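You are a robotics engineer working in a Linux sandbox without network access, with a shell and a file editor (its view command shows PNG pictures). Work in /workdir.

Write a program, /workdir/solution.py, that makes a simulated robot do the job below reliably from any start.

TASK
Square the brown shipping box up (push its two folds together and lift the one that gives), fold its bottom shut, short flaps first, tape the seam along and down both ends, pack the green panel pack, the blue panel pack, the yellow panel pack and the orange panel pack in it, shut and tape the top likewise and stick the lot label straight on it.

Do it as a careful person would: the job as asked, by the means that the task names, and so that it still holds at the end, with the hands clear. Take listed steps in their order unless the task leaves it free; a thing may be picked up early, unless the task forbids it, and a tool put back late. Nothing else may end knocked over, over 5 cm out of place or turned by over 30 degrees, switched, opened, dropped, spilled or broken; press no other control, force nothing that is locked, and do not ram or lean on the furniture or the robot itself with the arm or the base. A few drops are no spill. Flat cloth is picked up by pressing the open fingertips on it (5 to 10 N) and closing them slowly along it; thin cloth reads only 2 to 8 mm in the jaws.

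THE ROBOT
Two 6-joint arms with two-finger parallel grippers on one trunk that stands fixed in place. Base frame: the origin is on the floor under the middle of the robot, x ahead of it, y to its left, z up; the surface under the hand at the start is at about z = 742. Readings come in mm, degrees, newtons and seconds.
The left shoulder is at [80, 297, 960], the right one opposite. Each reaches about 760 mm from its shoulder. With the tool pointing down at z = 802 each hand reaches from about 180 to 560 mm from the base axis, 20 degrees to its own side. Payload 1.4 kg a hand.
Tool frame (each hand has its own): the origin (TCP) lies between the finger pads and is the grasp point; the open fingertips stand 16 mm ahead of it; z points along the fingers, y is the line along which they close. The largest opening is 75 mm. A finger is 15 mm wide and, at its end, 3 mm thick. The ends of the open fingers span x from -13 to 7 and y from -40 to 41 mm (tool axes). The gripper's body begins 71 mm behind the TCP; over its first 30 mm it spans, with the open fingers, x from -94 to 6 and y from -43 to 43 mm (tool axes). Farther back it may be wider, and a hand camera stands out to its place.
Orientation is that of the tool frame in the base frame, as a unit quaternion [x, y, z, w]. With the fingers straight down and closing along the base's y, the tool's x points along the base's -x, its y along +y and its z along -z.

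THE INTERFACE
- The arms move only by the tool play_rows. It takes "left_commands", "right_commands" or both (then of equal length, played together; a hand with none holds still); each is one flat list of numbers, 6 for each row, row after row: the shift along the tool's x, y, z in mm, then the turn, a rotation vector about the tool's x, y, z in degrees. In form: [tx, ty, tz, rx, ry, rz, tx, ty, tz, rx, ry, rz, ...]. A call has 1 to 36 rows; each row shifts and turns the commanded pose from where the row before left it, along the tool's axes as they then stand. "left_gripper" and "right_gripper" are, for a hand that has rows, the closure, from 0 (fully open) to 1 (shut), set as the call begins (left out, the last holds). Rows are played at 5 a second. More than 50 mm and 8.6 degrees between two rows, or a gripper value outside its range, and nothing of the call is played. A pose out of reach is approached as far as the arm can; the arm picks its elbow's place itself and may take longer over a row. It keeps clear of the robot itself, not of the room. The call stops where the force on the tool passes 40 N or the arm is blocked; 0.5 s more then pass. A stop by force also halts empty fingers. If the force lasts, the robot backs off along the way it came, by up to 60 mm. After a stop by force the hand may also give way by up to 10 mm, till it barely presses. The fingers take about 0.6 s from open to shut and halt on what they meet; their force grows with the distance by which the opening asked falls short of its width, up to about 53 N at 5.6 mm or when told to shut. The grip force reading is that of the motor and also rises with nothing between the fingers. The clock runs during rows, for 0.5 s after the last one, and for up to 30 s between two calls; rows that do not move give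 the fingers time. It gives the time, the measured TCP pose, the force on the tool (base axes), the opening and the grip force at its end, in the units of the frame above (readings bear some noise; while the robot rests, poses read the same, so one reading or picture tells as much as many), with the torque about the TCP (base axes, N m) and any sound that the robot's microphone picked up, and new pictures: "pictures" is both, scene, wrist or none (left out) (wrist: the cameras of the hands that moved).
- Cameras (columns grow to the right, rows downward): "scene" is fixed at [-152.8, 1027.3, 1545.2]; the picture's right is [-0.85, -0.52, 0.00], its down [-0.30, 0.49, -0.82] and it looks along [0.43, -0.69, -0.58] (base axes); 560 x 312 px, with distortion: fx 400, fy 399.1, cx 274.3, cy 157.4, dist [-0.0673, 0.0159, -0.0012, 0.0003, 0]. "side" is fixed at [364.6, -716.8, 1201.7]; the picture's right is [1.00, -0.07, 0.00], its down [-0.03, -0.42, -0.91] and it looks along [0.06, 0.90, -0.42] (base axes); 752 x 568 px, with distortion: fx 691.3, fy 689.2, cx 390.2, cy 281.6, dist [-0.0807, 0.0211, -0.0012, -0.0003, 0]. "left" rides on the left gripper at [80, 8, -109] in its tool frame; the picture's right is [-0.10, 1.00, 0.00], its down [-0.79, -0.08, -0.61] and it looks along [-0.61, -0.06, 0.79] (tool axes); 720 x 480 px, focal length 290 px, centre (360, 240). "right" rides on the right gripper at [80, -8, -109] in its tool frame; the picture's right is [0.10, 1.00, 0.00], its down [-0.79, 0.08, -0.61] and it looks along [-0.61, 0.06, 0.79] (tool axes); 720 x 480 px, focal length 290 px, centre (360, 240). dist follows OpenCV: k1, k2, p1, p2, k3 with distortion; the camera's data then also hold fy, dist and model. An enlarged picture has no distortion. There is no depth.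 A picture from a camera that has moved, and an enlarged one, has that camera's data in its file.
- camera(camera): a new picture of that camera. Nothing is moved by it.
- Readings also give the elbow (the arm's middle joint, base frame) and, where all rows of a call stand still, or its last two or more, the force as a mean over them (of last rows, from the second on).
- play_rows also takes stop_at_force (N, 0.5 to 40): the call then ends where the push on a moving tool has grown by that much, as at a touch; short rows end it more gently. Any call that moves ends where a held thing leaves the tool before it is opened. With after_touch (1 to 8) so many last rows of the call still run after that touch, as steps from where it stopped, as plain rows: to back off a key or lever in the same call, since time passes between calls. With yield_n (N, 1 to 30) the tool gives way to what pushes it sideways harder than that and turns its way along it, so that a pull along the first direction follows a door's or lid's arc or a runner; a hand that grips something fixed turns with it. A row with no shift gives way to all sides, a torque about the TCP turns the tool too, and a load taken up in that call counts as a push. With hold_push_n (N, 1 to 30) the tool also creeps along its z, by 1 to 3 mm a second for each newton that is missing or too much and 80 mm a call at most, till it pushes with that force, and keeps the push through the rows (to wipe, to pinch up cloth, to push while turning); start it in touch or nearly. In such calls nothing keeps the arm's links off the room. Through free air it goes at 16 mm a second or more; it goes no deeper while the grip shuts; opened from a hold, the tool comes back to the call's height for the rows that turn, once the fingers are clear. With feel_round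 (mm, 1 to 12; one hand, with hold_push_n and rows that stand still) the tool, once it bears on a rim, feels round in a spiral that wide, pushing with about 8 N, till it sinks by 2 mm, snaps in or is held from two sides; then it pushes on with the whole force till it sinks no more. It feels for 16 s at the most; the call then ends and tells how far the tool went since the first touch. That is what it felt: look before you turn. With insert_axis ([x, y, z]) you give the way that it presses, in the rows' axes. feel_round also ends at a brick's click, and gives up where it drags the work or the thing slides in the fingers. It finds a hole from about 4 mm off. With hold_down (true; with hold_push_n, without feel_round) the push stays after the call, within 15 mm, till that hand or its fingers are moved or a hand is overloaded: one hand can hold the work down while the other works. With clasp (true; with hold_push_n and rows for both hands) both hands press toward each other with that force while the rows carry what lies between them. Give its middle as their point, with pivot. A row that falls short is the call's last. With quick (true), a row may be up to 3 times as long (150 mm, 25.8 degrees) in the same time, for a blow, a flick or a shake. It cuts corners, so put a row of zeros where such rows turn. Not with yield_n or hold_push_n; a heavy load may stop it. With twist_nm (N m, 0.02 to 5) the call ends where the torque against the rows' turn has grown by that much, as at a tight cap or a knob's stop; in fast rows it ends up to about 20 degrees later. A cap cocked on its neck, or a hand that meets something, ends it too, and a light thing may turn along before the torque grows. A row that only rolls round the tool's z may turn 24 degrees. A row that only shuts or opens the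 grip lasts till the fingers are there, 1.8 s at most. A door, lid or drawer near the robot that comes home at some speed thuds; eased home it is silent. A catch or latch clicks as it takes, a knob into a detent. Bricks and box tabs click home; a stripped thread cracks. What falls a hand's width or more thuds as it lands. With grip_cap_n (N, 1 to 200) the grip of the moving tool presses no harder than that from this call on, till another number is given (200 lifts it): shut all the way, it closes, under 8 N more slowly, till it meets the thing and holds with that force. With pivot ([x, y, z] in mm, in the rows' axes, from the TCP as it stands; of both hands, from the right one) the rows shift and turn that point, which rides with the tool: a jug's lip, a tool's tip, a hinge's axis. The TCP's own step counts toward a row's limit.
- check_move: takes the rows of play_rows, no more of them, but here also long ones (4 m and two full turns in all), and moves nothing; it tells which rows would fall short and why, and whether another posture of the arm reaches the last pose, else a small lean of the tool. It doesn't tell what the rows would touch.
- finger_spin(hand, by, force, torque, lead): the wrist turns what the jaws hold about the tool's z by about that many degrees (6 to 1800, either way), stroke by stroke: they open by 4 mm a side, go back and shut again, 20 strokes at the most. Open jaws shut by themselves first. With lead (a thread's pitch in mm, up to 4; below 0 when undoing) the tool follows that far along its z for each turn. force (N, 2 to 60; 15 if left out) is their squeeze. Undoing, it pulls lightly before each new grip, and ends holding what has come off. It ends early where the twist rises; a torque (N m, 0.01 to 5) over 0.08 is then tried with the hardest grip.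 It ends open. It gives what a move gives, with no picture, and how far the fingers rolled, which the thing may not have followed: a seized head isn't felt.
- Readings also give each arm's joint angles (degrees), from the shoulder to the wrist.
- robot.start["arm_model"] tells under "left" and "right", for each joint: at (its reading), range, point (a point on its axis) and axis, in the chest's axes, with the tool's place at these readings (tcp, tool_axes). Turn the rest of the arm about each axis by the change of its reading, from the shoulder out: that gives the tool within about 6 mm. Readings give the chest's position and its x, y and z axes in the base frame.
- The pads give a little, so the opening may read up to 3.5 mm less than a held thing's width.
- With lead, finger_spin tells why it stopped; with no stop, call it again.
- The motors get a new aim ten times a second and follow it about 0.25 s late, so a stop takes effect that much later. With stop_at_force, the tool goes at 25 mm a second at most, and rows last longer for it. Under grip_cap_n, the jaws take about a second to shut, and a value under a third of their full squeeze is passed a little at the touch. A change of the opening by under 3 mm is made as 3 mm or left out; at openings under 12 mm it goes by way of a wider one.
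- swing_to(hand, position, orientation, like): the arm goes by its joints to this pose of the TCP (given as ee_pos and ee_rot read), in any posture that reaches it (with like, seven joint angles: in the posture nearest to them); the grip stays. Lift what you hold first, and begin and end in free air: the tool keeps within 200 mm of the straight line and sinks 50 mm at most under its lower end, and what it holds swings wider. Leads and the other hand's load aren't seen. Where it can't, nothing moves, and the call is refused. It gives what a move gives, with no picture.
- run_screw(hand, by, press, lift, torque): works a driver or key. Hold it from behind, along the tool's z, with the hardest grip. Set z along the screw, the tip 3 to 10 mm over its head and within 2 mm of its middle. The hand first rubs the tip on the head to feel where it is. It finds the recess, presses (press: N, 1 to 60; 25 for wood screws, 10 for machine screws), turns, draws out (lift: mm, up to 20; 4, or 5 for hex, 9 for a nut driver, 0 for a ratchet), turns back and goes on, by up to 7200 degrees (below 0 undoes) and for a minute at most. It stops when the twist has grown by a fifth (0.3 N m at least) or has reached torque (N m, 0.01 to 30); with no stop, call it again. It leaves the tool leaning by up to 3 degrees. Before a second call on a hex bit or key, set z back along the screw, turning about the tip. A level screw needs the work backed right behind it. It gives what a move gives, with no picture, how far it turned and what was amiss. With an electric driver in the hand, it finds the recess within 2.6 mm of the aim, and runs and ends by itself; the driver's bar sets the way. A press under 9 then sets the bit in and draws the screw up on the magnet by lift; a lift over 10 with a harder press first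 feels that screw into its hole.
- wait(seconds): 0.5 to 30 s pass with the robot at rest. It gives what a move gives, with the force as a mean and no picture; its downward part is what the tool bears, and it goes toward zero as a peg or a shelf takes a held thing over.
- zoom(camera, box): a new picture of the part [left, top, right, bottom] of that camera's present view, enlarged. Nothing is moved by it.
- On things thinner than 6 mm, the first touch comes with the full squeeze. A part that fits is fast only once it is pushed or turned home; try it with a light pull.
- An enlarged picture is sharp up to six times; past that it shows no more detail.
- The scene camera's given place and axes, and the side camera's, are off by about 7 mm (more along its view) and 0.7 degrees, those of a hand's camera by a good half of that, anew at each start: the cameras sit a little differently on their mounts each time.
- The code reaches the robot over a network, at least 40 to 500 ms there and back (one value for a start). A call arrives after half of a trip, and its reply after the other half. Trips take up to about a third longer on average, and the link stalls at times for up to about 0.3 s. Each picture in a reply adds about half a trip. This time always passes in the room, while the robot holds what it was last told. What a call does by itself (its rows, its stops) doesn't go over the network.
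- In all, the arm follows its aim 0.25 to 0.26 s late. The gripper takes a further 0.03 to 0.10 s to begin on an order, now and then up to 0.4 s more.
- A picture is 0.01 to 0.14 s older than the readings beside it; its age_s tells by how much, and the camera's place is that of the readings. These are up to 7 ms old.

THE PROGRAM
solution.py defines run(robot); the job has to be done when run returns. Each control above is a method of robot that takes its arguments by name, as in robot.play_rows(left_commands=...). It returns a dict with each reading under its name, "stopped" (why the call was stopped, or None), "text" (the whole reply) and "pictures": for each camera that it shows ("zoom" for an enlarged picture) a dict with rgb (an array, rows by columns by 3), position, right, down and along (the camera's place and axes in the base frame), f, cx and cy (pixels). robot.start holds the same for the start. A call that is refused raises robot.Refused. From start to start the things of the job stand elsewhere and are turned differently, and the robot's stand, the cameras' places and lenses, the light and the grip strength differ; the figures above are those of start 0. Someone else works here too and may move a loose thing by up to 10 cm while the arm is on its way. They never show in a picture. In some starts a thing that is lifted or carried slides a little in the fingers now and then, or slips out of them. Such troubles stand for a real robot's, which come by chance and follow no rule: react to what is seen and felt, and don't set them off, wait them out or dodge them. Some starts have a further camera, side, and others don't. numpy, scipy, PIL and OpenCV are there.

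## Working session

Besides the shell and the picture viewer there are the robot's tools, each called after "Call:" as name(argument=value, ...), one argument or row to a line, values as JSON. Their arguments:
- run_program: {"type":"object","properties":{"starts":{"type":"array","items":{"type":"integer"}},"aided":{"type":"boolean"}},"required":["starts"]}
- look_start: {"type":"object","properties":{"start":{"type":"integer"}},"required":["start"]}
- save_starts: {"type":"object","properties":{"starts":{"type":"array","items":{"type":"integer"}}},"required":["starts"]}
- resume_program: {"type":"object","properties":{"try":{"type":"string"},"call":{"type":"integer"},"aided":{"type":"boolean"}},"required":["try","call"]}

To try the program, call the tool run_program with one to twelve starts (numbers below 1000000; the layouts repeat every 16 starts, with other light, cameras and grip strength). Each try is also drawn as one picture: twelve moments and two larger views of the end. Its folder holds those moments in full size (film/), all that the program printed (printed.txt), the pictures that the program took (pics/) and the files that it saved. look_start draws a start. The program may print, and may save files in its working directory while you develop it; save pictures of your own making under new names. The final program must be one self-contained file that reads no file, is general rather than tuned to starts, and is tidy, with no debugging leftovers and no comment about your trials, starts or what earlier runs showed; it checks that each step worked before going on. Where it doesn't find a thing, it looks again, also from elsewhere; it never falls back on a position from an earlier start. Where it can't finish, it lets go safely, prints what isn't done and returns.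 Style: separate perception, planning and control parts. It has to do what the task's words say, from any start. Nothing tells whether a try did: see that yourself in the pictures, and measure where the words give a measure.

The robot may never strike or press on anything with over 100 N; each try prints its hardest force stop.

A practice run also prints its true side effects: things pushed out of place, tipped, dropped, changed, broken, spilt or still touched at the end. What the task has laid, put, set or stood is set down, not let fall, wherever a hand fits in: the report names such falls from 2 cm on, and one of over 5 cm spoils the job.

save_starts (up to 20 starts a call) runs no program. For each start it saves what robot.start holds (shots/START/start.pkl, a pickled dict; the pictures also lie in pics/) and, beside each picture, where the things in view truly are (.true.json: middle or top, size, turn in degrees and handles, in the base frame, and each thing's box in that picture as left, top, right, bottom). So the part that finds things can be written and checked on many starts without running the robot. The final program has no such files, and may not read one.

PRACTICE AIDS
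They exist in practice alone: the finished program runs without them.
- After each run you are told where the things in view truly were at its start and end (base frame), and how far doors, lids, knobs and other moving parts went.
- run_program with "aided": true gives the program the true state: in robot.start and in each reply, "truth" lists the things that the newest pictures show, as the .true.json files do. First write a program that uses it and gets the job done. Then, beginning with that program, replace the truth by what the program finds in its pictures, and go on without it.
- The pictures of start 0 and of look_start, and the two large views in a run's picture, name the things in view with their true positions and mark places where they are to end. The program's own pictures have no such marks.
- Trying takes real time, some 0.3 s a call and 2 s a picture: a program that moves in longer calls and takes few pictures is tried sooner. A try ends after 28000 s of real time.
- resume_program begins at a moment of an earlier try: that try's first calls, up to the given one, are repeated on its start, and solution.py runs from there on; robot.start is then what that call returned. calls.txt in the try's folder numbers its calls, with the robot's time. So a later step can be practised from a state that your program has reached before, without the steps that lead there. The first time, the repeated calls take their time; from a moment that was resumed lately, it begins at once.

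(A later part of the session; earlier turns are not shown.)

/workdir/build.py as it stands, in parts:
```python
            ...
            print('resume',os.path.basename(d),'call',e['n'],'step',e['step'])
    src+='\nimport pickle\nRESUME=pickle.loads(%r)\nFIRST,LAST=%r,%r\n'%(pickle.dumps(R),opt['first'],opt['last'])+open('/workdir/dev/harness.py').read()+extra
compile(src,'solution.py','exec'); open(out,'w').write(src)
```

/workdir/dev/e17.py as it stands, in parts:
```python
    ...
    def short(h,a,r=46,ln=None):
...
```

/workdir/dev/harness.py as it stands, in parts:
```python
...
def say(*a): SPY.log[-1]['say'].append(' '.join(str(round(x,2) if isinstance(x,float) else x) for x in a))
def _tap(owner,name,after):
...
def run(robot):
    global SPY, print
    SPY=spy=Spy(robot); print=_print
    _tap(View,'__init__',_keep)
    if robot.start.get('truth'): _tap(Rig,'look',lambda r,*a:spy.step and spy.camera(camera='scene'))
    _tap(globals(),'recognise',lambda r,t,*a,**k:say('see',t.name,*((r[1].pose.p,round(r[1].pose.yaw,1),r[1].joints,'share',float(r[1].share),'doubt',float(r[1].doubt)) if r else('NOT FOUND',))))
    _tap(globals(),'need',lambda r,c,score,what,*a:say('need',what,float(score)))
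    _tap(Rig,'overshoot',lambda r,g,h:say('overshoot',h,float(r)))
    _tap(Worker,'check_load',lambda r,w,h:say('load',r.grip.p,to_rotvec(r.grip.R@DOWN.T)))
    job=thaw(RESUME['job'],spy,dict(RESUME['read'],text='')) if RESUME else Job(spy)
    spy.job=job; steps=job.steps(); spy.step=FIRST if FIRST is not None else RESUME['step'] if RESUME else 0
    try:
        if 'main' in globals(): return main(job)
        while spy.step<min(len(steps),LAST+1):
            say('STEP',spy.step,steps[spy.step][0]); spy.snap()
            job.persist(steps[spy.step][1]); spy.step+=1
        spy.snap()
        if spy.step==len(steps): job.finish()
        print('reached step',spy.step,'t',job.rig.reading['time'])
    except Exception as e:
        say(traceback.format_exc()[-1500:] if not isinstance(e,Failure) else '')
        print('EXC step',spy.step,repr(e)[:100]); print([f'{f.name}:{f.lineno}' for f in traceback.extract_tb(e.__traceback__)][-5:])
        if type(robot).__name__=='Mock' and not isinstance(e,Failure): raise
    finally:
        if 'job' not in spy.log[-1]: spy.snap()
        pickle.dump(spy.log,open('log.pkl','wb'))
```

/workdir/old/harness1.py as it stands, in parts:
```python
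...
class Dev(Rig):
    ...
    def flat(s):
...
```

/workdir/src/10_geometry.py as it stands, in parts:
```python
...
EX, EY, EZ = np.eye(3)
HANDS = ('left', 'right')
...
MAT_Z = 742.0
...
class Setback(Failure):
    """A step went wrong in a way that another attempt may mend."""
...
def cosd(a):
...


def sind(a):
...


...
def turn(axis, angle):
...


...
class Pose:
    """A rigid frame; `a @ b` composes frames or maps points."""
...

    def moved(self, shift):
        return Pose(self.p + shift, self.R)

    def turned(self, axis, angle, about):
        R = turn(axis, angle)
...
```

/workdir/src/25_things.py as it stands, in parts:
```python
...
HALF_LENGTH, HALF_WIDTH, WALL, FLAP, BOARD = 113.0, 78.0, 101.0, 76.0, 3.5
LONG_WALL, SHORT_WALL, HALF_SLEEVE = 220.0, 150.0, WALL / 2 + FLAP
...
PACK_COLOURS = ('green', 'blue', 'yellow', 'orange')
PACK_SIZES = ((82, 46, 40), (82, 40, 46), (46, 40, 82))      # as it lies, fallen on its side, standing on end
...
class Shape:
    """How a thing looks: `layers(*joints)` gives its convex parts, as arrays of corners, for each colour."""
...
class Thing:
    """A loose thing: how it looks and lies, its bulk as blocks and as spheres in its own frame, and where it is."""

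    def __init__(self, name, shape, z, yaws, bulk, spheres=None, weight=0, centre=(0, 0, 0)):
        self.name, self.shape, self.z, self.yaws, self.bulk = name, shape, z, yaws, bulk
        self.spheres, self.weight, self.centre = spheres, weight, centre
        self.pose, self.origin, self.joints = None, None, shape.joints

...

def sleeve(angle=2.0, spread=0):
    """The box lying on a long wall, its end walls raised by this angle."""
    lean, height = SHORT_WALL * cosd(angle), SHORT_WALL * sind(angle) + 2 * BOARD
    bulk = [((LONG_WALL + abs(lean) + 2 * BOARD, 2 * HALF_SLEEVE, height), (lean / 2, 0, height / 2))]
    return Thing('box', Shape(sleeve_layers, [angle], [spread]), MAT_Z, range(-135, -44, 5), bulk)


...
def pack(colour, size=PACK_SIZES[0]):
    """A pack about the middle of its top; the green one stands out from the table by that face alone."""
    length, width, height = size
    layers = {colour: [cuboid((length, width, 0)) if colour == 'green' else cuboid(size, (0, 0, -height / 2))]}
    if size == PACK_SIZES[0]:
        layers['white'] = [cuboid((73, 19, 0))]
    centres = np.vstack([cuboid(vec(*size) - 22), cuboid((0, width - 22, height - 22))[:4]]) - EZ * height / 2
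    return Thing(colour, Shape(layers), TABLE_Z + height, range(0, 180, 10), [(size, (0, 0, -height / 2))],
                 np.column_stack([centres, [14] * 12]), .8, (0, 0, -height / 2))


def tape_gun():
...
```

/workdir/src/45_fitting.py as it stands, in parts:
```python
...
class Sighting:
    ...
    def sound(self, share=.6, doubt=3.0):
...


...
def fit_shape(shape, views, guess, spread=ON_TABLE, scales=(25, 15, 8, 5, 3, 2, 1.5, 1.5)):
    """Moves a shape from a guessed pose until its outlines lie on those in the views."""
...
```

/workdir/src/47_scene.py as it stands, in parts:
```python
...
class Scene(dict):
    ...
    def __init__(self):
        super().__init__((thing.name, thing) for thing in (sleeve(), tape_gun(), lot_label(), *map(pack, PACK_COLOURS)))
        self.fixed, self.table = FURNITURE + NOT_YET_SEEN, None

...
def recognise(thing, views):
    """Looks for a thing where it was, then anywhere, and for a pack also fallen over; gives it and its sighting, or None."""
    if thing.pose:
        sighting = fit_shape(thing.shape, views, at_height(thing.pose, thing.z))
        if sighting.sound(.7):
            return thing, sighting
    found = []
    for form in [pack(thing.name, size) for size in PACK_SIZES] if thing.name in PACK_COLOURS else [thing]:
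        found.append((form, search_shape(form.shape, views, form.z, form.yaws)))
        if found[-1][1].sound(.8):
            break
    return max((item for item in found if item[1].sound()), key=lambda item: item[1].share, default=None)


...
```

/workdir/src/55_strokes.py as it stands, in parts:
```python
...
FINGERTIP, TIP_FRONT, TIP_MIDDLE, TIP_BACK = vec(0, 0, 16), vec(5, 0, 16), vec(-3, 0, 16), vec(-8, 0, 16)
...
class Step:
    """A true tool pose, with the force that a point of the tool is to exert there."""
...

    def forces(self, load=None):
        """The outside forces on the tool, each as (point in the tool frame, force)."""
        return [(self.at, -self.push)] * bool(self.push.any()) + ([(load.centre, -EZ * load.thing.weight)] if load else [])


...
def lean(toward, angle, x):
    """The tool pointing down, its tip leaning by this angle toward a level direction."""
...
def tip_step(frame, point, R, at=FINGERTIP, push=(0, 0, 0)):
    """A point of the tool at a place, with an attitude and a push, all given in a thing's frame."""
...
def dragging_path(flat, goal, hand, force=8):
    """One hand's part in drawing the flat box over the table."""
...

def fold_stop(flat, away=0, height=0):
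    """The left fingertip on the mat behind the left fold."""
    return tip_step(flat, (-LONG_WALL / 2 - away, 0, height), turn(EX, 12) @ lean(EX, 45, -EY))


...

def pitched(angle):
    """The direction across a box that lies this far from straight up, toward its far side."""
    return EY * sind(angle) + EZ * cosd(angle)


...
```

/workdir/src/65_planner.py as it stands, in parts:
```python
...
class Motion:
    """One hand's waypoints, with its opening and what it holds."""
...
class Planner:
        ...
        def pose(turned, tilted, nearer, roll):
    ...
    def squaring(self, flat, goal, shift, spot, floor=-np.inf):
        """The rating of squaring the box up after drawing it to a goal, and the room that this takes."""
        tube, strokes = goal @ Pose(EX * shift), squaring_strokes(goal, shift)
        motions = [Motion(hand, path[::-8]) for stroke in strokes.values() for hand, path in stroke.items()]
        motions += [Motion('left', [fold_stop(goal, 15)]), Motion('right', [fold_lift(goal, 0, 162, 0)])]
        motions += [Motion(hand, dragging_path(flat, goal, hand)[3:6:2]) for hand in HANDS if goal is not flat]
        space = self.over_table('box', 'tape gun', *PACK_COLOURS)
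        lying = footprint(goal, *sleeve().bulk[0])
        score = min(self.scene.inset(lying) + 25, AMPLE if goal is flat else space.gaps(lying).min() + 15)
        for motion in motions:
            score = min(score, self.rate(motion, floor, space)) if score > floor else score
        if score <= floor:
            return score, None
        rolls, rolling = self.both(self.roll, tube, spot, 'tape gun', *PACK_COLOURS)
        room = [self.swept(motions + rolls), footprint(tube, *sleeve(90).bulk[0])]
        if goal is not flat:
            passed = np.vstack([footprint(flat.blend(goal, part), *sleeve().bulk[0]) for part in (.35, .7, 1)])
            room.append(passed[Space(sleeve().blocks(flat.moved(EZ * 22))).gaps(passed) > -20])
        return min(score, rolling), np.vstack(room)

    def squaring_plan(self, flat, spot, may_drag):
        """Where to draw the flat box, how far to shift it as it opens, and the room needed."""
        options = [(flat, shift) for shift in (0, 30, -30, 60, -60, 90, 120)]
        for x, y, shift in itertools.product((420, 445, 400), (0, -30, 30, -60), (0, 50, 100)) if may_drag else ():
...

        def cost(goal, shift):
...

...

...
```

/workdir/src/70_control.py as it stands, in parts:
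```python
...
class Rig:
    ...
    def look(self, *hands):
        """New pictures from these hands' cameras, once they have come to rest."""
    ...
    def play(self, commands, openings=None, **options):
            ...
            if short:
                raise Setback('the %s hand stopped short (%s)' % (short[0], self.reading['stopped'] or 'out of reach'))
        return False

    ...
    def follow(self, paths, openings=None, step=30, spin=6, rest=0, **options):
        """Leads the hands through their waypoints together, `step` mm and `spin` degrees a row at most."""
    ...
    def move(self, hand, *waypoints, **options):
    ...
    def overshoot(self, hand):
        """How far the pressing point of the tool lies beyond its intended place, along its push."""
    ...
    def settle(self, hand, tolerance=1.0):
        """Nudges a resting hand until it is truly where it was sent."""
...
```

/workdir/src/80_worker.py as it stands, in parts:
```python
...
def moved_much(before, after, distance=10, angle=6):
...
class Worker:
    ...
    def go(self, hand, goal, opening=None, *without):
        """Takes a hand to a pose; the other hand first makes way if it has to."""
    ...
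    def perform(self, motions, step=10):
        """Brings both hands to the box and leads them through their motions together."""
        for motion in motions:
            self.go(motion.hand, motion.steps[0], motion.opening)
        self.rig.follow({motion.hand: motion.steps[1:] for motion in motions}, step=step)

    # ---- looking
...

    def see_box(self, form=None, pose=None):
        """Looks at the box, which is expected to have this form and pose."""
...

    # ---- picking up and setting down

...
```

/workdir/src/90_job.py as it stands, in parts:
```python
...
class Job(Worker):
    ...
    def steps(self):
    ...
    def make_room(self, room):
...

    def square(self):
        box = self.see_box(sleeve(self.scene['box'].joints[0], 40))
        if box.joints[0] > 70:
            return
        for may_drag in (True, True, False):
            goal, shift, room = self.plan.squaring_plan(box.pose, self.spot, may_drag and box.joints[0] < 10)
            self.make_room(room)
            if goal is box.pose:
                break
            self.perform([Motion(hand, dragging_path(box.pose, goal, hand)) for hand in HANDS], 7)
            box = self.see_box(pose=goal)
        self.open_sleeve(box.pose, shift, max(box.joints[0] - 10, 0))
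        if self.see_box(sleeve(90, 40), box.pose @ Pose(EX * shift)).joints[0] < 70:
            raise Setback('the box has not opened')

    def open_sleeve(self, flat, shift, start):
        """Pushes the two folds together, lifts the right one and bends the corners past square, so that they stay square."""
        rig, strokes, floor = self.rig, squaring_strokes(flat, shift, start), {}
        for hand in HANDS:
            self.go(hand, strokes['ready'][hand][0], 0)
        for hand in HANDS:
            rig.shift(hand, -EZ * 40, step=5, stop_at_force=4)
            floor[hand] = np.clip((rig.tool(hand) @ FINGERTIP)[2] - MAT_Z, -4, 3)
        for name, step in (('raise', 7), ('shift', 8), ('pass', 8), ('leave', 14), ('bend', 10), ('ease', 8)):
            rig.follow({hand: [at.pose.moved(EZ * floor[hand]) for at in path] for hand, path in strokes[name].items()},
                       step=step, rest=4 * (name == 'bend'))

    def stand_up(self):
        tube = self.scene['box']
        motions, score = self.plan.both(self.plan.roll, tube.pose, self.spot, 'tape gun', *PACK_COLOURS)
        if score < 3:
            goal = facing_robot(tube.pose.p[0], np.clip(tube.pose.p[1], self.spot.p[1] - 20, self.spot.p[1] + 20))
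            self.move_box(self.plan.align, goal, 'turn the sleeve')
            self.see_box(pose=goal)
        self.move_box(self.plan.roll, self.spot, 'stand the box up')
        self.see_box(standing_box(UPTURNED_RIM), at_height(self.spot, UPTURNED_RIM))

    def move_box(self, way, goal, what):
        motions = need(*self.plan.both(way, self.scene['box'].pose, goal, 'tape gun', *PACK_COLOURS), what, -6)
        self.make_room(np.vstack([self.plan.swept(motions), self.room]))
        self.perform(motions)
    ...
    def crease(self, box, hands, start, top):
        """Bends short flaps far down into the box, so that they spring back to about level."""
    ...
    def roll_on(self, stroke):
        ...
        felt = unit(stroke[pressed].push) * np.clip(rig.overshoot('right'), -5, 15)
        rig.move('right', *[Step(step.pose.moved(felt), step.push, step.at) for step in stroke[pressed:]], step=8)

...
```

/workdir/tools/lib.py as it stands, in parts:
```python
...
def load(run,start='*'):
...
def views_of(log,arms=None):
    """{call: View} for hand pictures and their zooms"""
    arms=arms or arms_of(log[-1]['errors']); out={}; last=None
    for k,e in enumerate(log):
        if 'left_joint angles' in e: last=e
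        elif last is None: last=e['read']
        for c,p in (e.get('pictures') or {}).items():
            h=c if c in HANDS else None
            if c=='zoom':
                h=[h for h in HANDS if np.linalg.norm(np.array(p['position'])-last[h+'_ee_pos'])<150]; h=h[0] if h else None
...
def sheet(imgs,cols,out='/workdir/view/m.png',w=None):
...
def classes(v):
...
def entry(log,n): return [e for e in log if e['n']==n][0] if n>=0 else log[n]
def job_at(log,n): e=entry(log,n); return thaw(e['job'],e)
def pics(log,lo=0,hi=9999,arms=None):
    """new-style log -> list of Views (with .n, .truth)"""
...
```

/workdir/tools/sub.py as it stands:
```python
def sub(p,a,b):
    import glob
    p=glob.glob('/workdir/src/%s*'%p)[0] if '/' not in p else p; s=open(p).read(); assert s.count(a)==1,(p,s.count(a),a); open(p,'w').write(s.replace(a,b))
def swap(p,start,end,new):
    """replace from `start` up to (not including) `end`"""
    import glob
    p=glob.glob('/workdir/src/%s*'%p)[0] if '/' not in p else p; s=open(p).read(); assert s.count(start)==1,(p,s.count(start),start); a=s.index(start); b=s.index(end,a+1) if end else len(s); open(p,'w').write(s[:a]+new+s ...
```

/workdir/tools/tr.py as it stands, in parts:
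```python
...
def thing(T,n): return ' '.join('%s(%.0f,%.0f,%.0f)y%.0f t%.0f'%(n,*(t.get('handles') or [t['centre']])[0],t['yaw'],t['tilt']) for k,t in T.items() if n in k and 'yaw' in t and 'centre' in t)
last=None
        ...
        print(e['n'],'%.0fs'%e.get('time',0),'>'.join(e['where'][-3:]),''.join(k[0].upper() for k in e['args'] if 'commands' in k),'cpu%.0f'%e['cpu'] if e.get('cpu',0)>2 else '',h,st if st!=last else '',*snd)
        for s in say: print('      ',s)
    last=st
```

```bash
cd /workdir && python3 - <<'E'
exec(open('tools/sub.py').read())
sub('/workdir/tools/tr.py',"last=None\n","last=None\n_p=print; _n=[0]\ndef print(*x):\n    _n[0]+=1\n    if _n[0]>70: _p('...'); sys.exit()\n    _p(' '.join(map(str,x))[:190])\n")
sub('/workdir/tools/tr.py',"        for s in say: print('      ',s)","        if say: print('      ',' | '.join(s.replace('overshoot ','ov ') for s in say)) if len(say)<3 else [print('      ',s) for s in say]")
swap('55','def fold_stop(','def pitched(','''def fold_stop(flat, force=0, away=0, height=1.5, slant=30, down=0):
    """The left fingertip behind the left fold."""
    return tip_step(flat, (-LONG_WALL / 2 - 3 - away, 0, height), lean(EX, slant, -EY), TIP_MIDDLE, (force, 0, -down))


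def fold_lift(flat, angle, push=(0, 0, 0), radius=SHORT_WALL + 3):
    """The right fingertip at the right fold, whose end wall is raised by this angle."""
    point = (LONG_WALL / 2 + radius * cosd(angle), 0, BOARD + radius * sind(angle))
    return tip_step(flat, point, lean(-EX, 20 + min(angle, 90) / 4.5, -EY), TIP_MIDDLE, push)


def fold_pinch(flat, angle, force, away=0):
    """Both fingertips pushing the folds toward each other."""
    return {'left': fold_stop(flat, force, away, down=1), 'right': fold_lift(flat, angle, -EX * force, SHORT_WALL + 3 + away)}


def squaring_strokes(flat, shift, start=30):
    """Both hands' ways that raise the right fold once it gives, shift the sleeve and bend it past square."""
    def left(at, angle, extra=0):
        part = np.clip((angle - 30) / 40, 0, 1)
        return fold_stop(at, 6.5 * cosd(angle) + 3 * sind(angle) - 1 + extra, 3 * part, 1.5 + 6 * part, 30 + 15 * part)

    def right(at, angle):
        return fold_lift(at, angle, turn(EY, -angle) @ (-6.5, 0, 3))
    shifted, rising, passing = flat @ Pose(EX * shift), np.linspace(start, 80, 11), range(85, 106, 5)
    return {
        'raise': {'left': [left(flat, a) for a in rising], 'right': [right(flat, a) for a in rising]},
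        'shift': {'left': [left(at, 80, 2.5 * (shift > 0)) for at in (flat, shifted)], 'right': [right(at, 80) for at in (flat, shifted)]},
        'pass': {'left': [left(shifted, min(a, 95)) for a in passing],
                 'right': [right(shifted, a) for a in passing] + [fold_lift(shifted, 108, radius=122)]},
        'leave': {'left': [fold_stop(shifted, 0, 25, 15, 45), fold_stop(shifted, 0, 130, 130, 45)]},
        'bend': {'right': [fold_lift(shifted, a, radius=120) for a in range(111, 151, 3)]},
        'ease': {'right': [fold_lift(shifted, 135)] + [fold_lift(shifted, a, radius=168) for a in range(130, 104, -5)]
                          + [fold_lift(shifted, 100, radius=188)]}}


''')
sub('65',"motions += [Motion('left', [fold_stop(goal, 15)]), Motion('right', [fold_lift(goal, 0, 162, 0)])]",
 "motions += [Motion(hand, [fold_pinch(goal, 2, 0, 12)[hand], fold_pinch(goal, 30, 16)[hand]]) for hand in HANDS]")
sub('65',"(0, 30, -30, 60, -60, 90, 120)","(0, 30, 60, 90, 120)")
swap('90','    def square(self)','    def stand_up(','''    def square(self):
        """Opens the flat box and works its corners till they stay square."""
        box = self.see_box(sleeve(self.scene['box'].joints[0]))
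        for may_drag in (True, True, False):
            goal, shift, room = self.plan.squaring_plan(box.pose, self.spot, may_drag and box.joints[0] < 10)
            self.make_room(room)
            if goal is box.pose:
                break
            self.perform([Motion(hand, dragging_path(box.pose, goal, hand)) for hand in HANDS], 7)
            box = self.see_box(pose=goal)
        self.raise_fold(*self.push_folds(box.pose, max(box.joints[0] - 13, 2)), shift)
        if self.see_box(sleeve(90), box.pose @ Pose(EX * shift)).joints[0] < 70:
            raise Setback('the box has not opened')

    def push_folds(self, flat, angle):
        """Pushes the folds together, lifting the right one, till it gives; that takes a push right on its crease."""
        rig = self.rig
        over = {hand: step.pose.moved(EZ * 30) for hand, step in fold_pinch(flat, angle, 0, 12).items()}
        for hand in HANDS:
            self.go(hand, over[hand], 0, 'box')
        self.confirm_box()
        error = self.feel_height(flat) if angle < 3 else 0
        for aimed in (0, 1.5, -1.5, -3):
            def pinch(*how):
                left, right = fold_pinch(flat, *how).values()
                return {'left': [left], 'right': [right.moved(EZ * (error + aimed))]}

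            def closing():
                return sum(rig.overshoot(hand) for hand in HANDS)
            rig.follow(pinch(angle, 0, 12), step=7)
            rig.settle('right', .7)
            for force in (1, 5):
                rig.follow(pinch(angle, force), step=4)
            slack = np.clip(closing(), -4, 8)
            for force in (8, 11, 14, 17, 20) if closing() < 18 or angle > 2 else ():
                rig.follow(pinch(angle + 28, force), step=4)
                if closing() - slack > -7:
                    break
            if -7 < closing() - slack < 30 and rig.last['right'].push @ flat.R[:, 0] < -6:
                return flat @ Pose(EX * rig.overshoot('left')), angle + 28
            rig.follow(pinch(angle, 4), step=7)
            rig.follow({hand: [pinch(angle, 0)[hand][0], over[hand]] for hand in HANDS}, step=7)
            self.confirm_box()
        raise Setback('the folds do not give')

    def feel_height(self, flat):
        """How much higher than expected the right fingertip finds the flat box's top."""
        rig = self.rig
        top = [fold_lift(flat @ Pose((-165, 0, 4.5 + above)), 2, -EZ * force) for above, force in ((20, 0), (0, 0), (0, 4))]
        rig.move('right', top[0])
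        rig.move('right', *top[1:], step=6, rest=1)
        error = np.clip(-rig.overshoot('right'), -6, 6)
        rig.move('right', top[0], fold_pinch(flat, 2, 0, 12)['right'].moved(EZ * 25))
        return error

    def raise_fold(self, flat, angle, shift):
        """Raises the right fold and bends the corners past square, so that they spring back to it."""
        strokes = squaring_strokes(flat, shift, min(angle, 80))
        for name, step in (('raise', 7), ('shift', 8), ('pass', 8), ('leave', 14), ('bend', 10), ('ease', 8)):
            self.rig.follow(strokes[name], step=step, rest=4 * (name == 'bend'))

''')
sub('55','''    def forces(self, load=None):''','''    def moved(self, shift):
        return Step(self.pose.moved(shift), self.push, self.at)

    def forces(self, load=None):''')
sub('90',"*[Step(step.pose.moved(felt), step.push, step.at) for step in stroke[pressed:]]","*[step.moved(felt) for step in stroke[pressed:]]")
sub('25',"def sleeve(angle=2.0, spread=0):","def sleeve(angle=2.0, spread=40):")
sub('47',"for thing in (sleeve(), tape_gun()","for thing in (sleeve(spread=0), tape_gun()")
sub('25','''    return Thing('box', Shape(sleeve_layers, [angle], [spread]), MAT_Z, range(-135, -44, 5), bulk)''','''    return Thing('box', Shape(sleeve_layers, [angle], [spread]), MAT_Z, range(-135, -44, 5), bulk,
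                 variants=[partial(sleeve, other) for other in (2, 30, 60, 90) if spread])''')
sub('25','''weight=0, centre=(0, 0, 0)):
        self.name''','''weight=0, centre=(0, 0, 0), variants=()):
        self.name''')
sub('25',"self.spheres, self.weight, self.centre = spheres, weight, centre","self.spheres, self.weight, self.centre, self.variants = spheres, weight, centre, variants")
sub('25',".8, (0, 0, -height / 2))",".8, (0, 0, -height / 2),\n                 [partial(pack, colour, other) for other in PACK_SIZES if other != size])")
sub('47',"[pack(thing.name, size) for size in PACK_SIZES] if thing.name in PACK_COLOURS else [thing]:","[thing] + [variant() for variant in thing.variants]:")
sub('47',"then anywhere, and for a pack also fallen over;","then anywhere and in its other forms;")
sub('70',"raise Setback('the %s hand stopped short (%s)' % (short[0], self.reading['stopped'] or 'out of reach'))","raise Setback('a move was ' + (self.reading['stopped'] or 'out of reach').split(';')[0])")
sub('80','''    # ---- picking up''','''    def confirm_box(self, *hands):
        """A last look from where the hands are, to make sure that the box still stands where they expect it."""
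        box = self.scene['box']
        sighting = fit_shape(box.shape, self.rig.look(*hands or HANDS), box.pose)
        if sighting.share < .5 or sighting.sound() and moved_much(box.pose, sighting.pose, 12):
            raise Setback('the box has moved')

    # ---- picking up''')
sub('80','''            self.go(motion.hand, motion.steps[0], motion.opening)
''','''            self.go(motion.hand, motion.steps[0], motion.opening)
        self.confirm_box()
''')
sub('/workdir/dev/harness.py',"    _tap(globals(),'need'","""    _tap(globals(),'fit_shape',lambda r,*a,**k:sys._getframe(2).f_code.co_name.startswith(('confirm','check')) and say('conf',r.pose.p,round(r.pose.yaw,1),r.joints,'share',float(r.share),'doubt',float(r.doubt)))
    _tap(globals(),'need'""")
E
cat > /tmp/a.py <<'E'
exec(open('/workdir/tools/lib.py').read())
ims=[]
for st,n in ((29,43),(32,73),(32,104)):
    L=load(61,st); e=[x for x in L if x['n']<=n and x['views']][-1]; print([s for s in entry(L,n)['say']][:2],e['where'])
    j=job_at(L,n-1); v=pics(L,e['n'],e['n']); name=entry(L,n)['say'][0].split()[1]
    r=recognise(j.scene[name],v); print(r and (r[1].pose.p,r[1].share,r[1].doubt), e['truth'][name+' panel pack']['centre']); ims+=[v[0].rgb,classes(v[0])]
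sheet(ims,2,w=400)
E
python3 /tmp/a.py
```

```text
['see green NOT FOUND'] ['square', 'make_room', 'move_pack', 'take_pack', 'take', 'look']
(array([426.4, 202.1, 778.8]), np.float64(1.0000000000000002), np.float64(1.2465336123310113)) [425.0, 203.0, 760.0]
['see orange NOT FOUND'] ['square', 'make_room', 'move_pack', 'take_pack', 'take', 'look']
(array([ 492.9, -197.6,  779.6]), np.float64(1.0000000000000002), np.float64(1.204168588934182)) [494.0, -202.0, 760.0]
['see orange NOT FOUND'] ['square', 'make_room', 'move_pack', 'set_down', 'look']
(array([ 538.7, -239.3,  779.7]), np.float64(1.0000000000000004), np.float64(1.1144068808822907)) [540.0, -243.0, 760.0]
```

```bash
cd /workdir && python3 - <<'E'
exec(open('tools/sub.py').read())
sub('90',"self.go(hand, over[hand], 0, 'box')","self.go(hand, over[hand], 0)")
E
./build.py && timeout 500 python3 tools/dry.py 0 2>&1 | tail -15
```

```text
== layout 0
[103] ARMS TOUCH -4 fold_long fold_bottom
[180] ARMS TOUCH -12 move pack
[336] Trying again: there is no room or reach to press the label on.
[350] Trying again: there is no room or reach to press the label on.
[364] EXC step 13 Setback('there is no room or reach to press the label on')
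[364] ['persist:1633', 'label:2116', 'stick_label:2141', 'w:2219', 'need:1217']
   cpu 17
```

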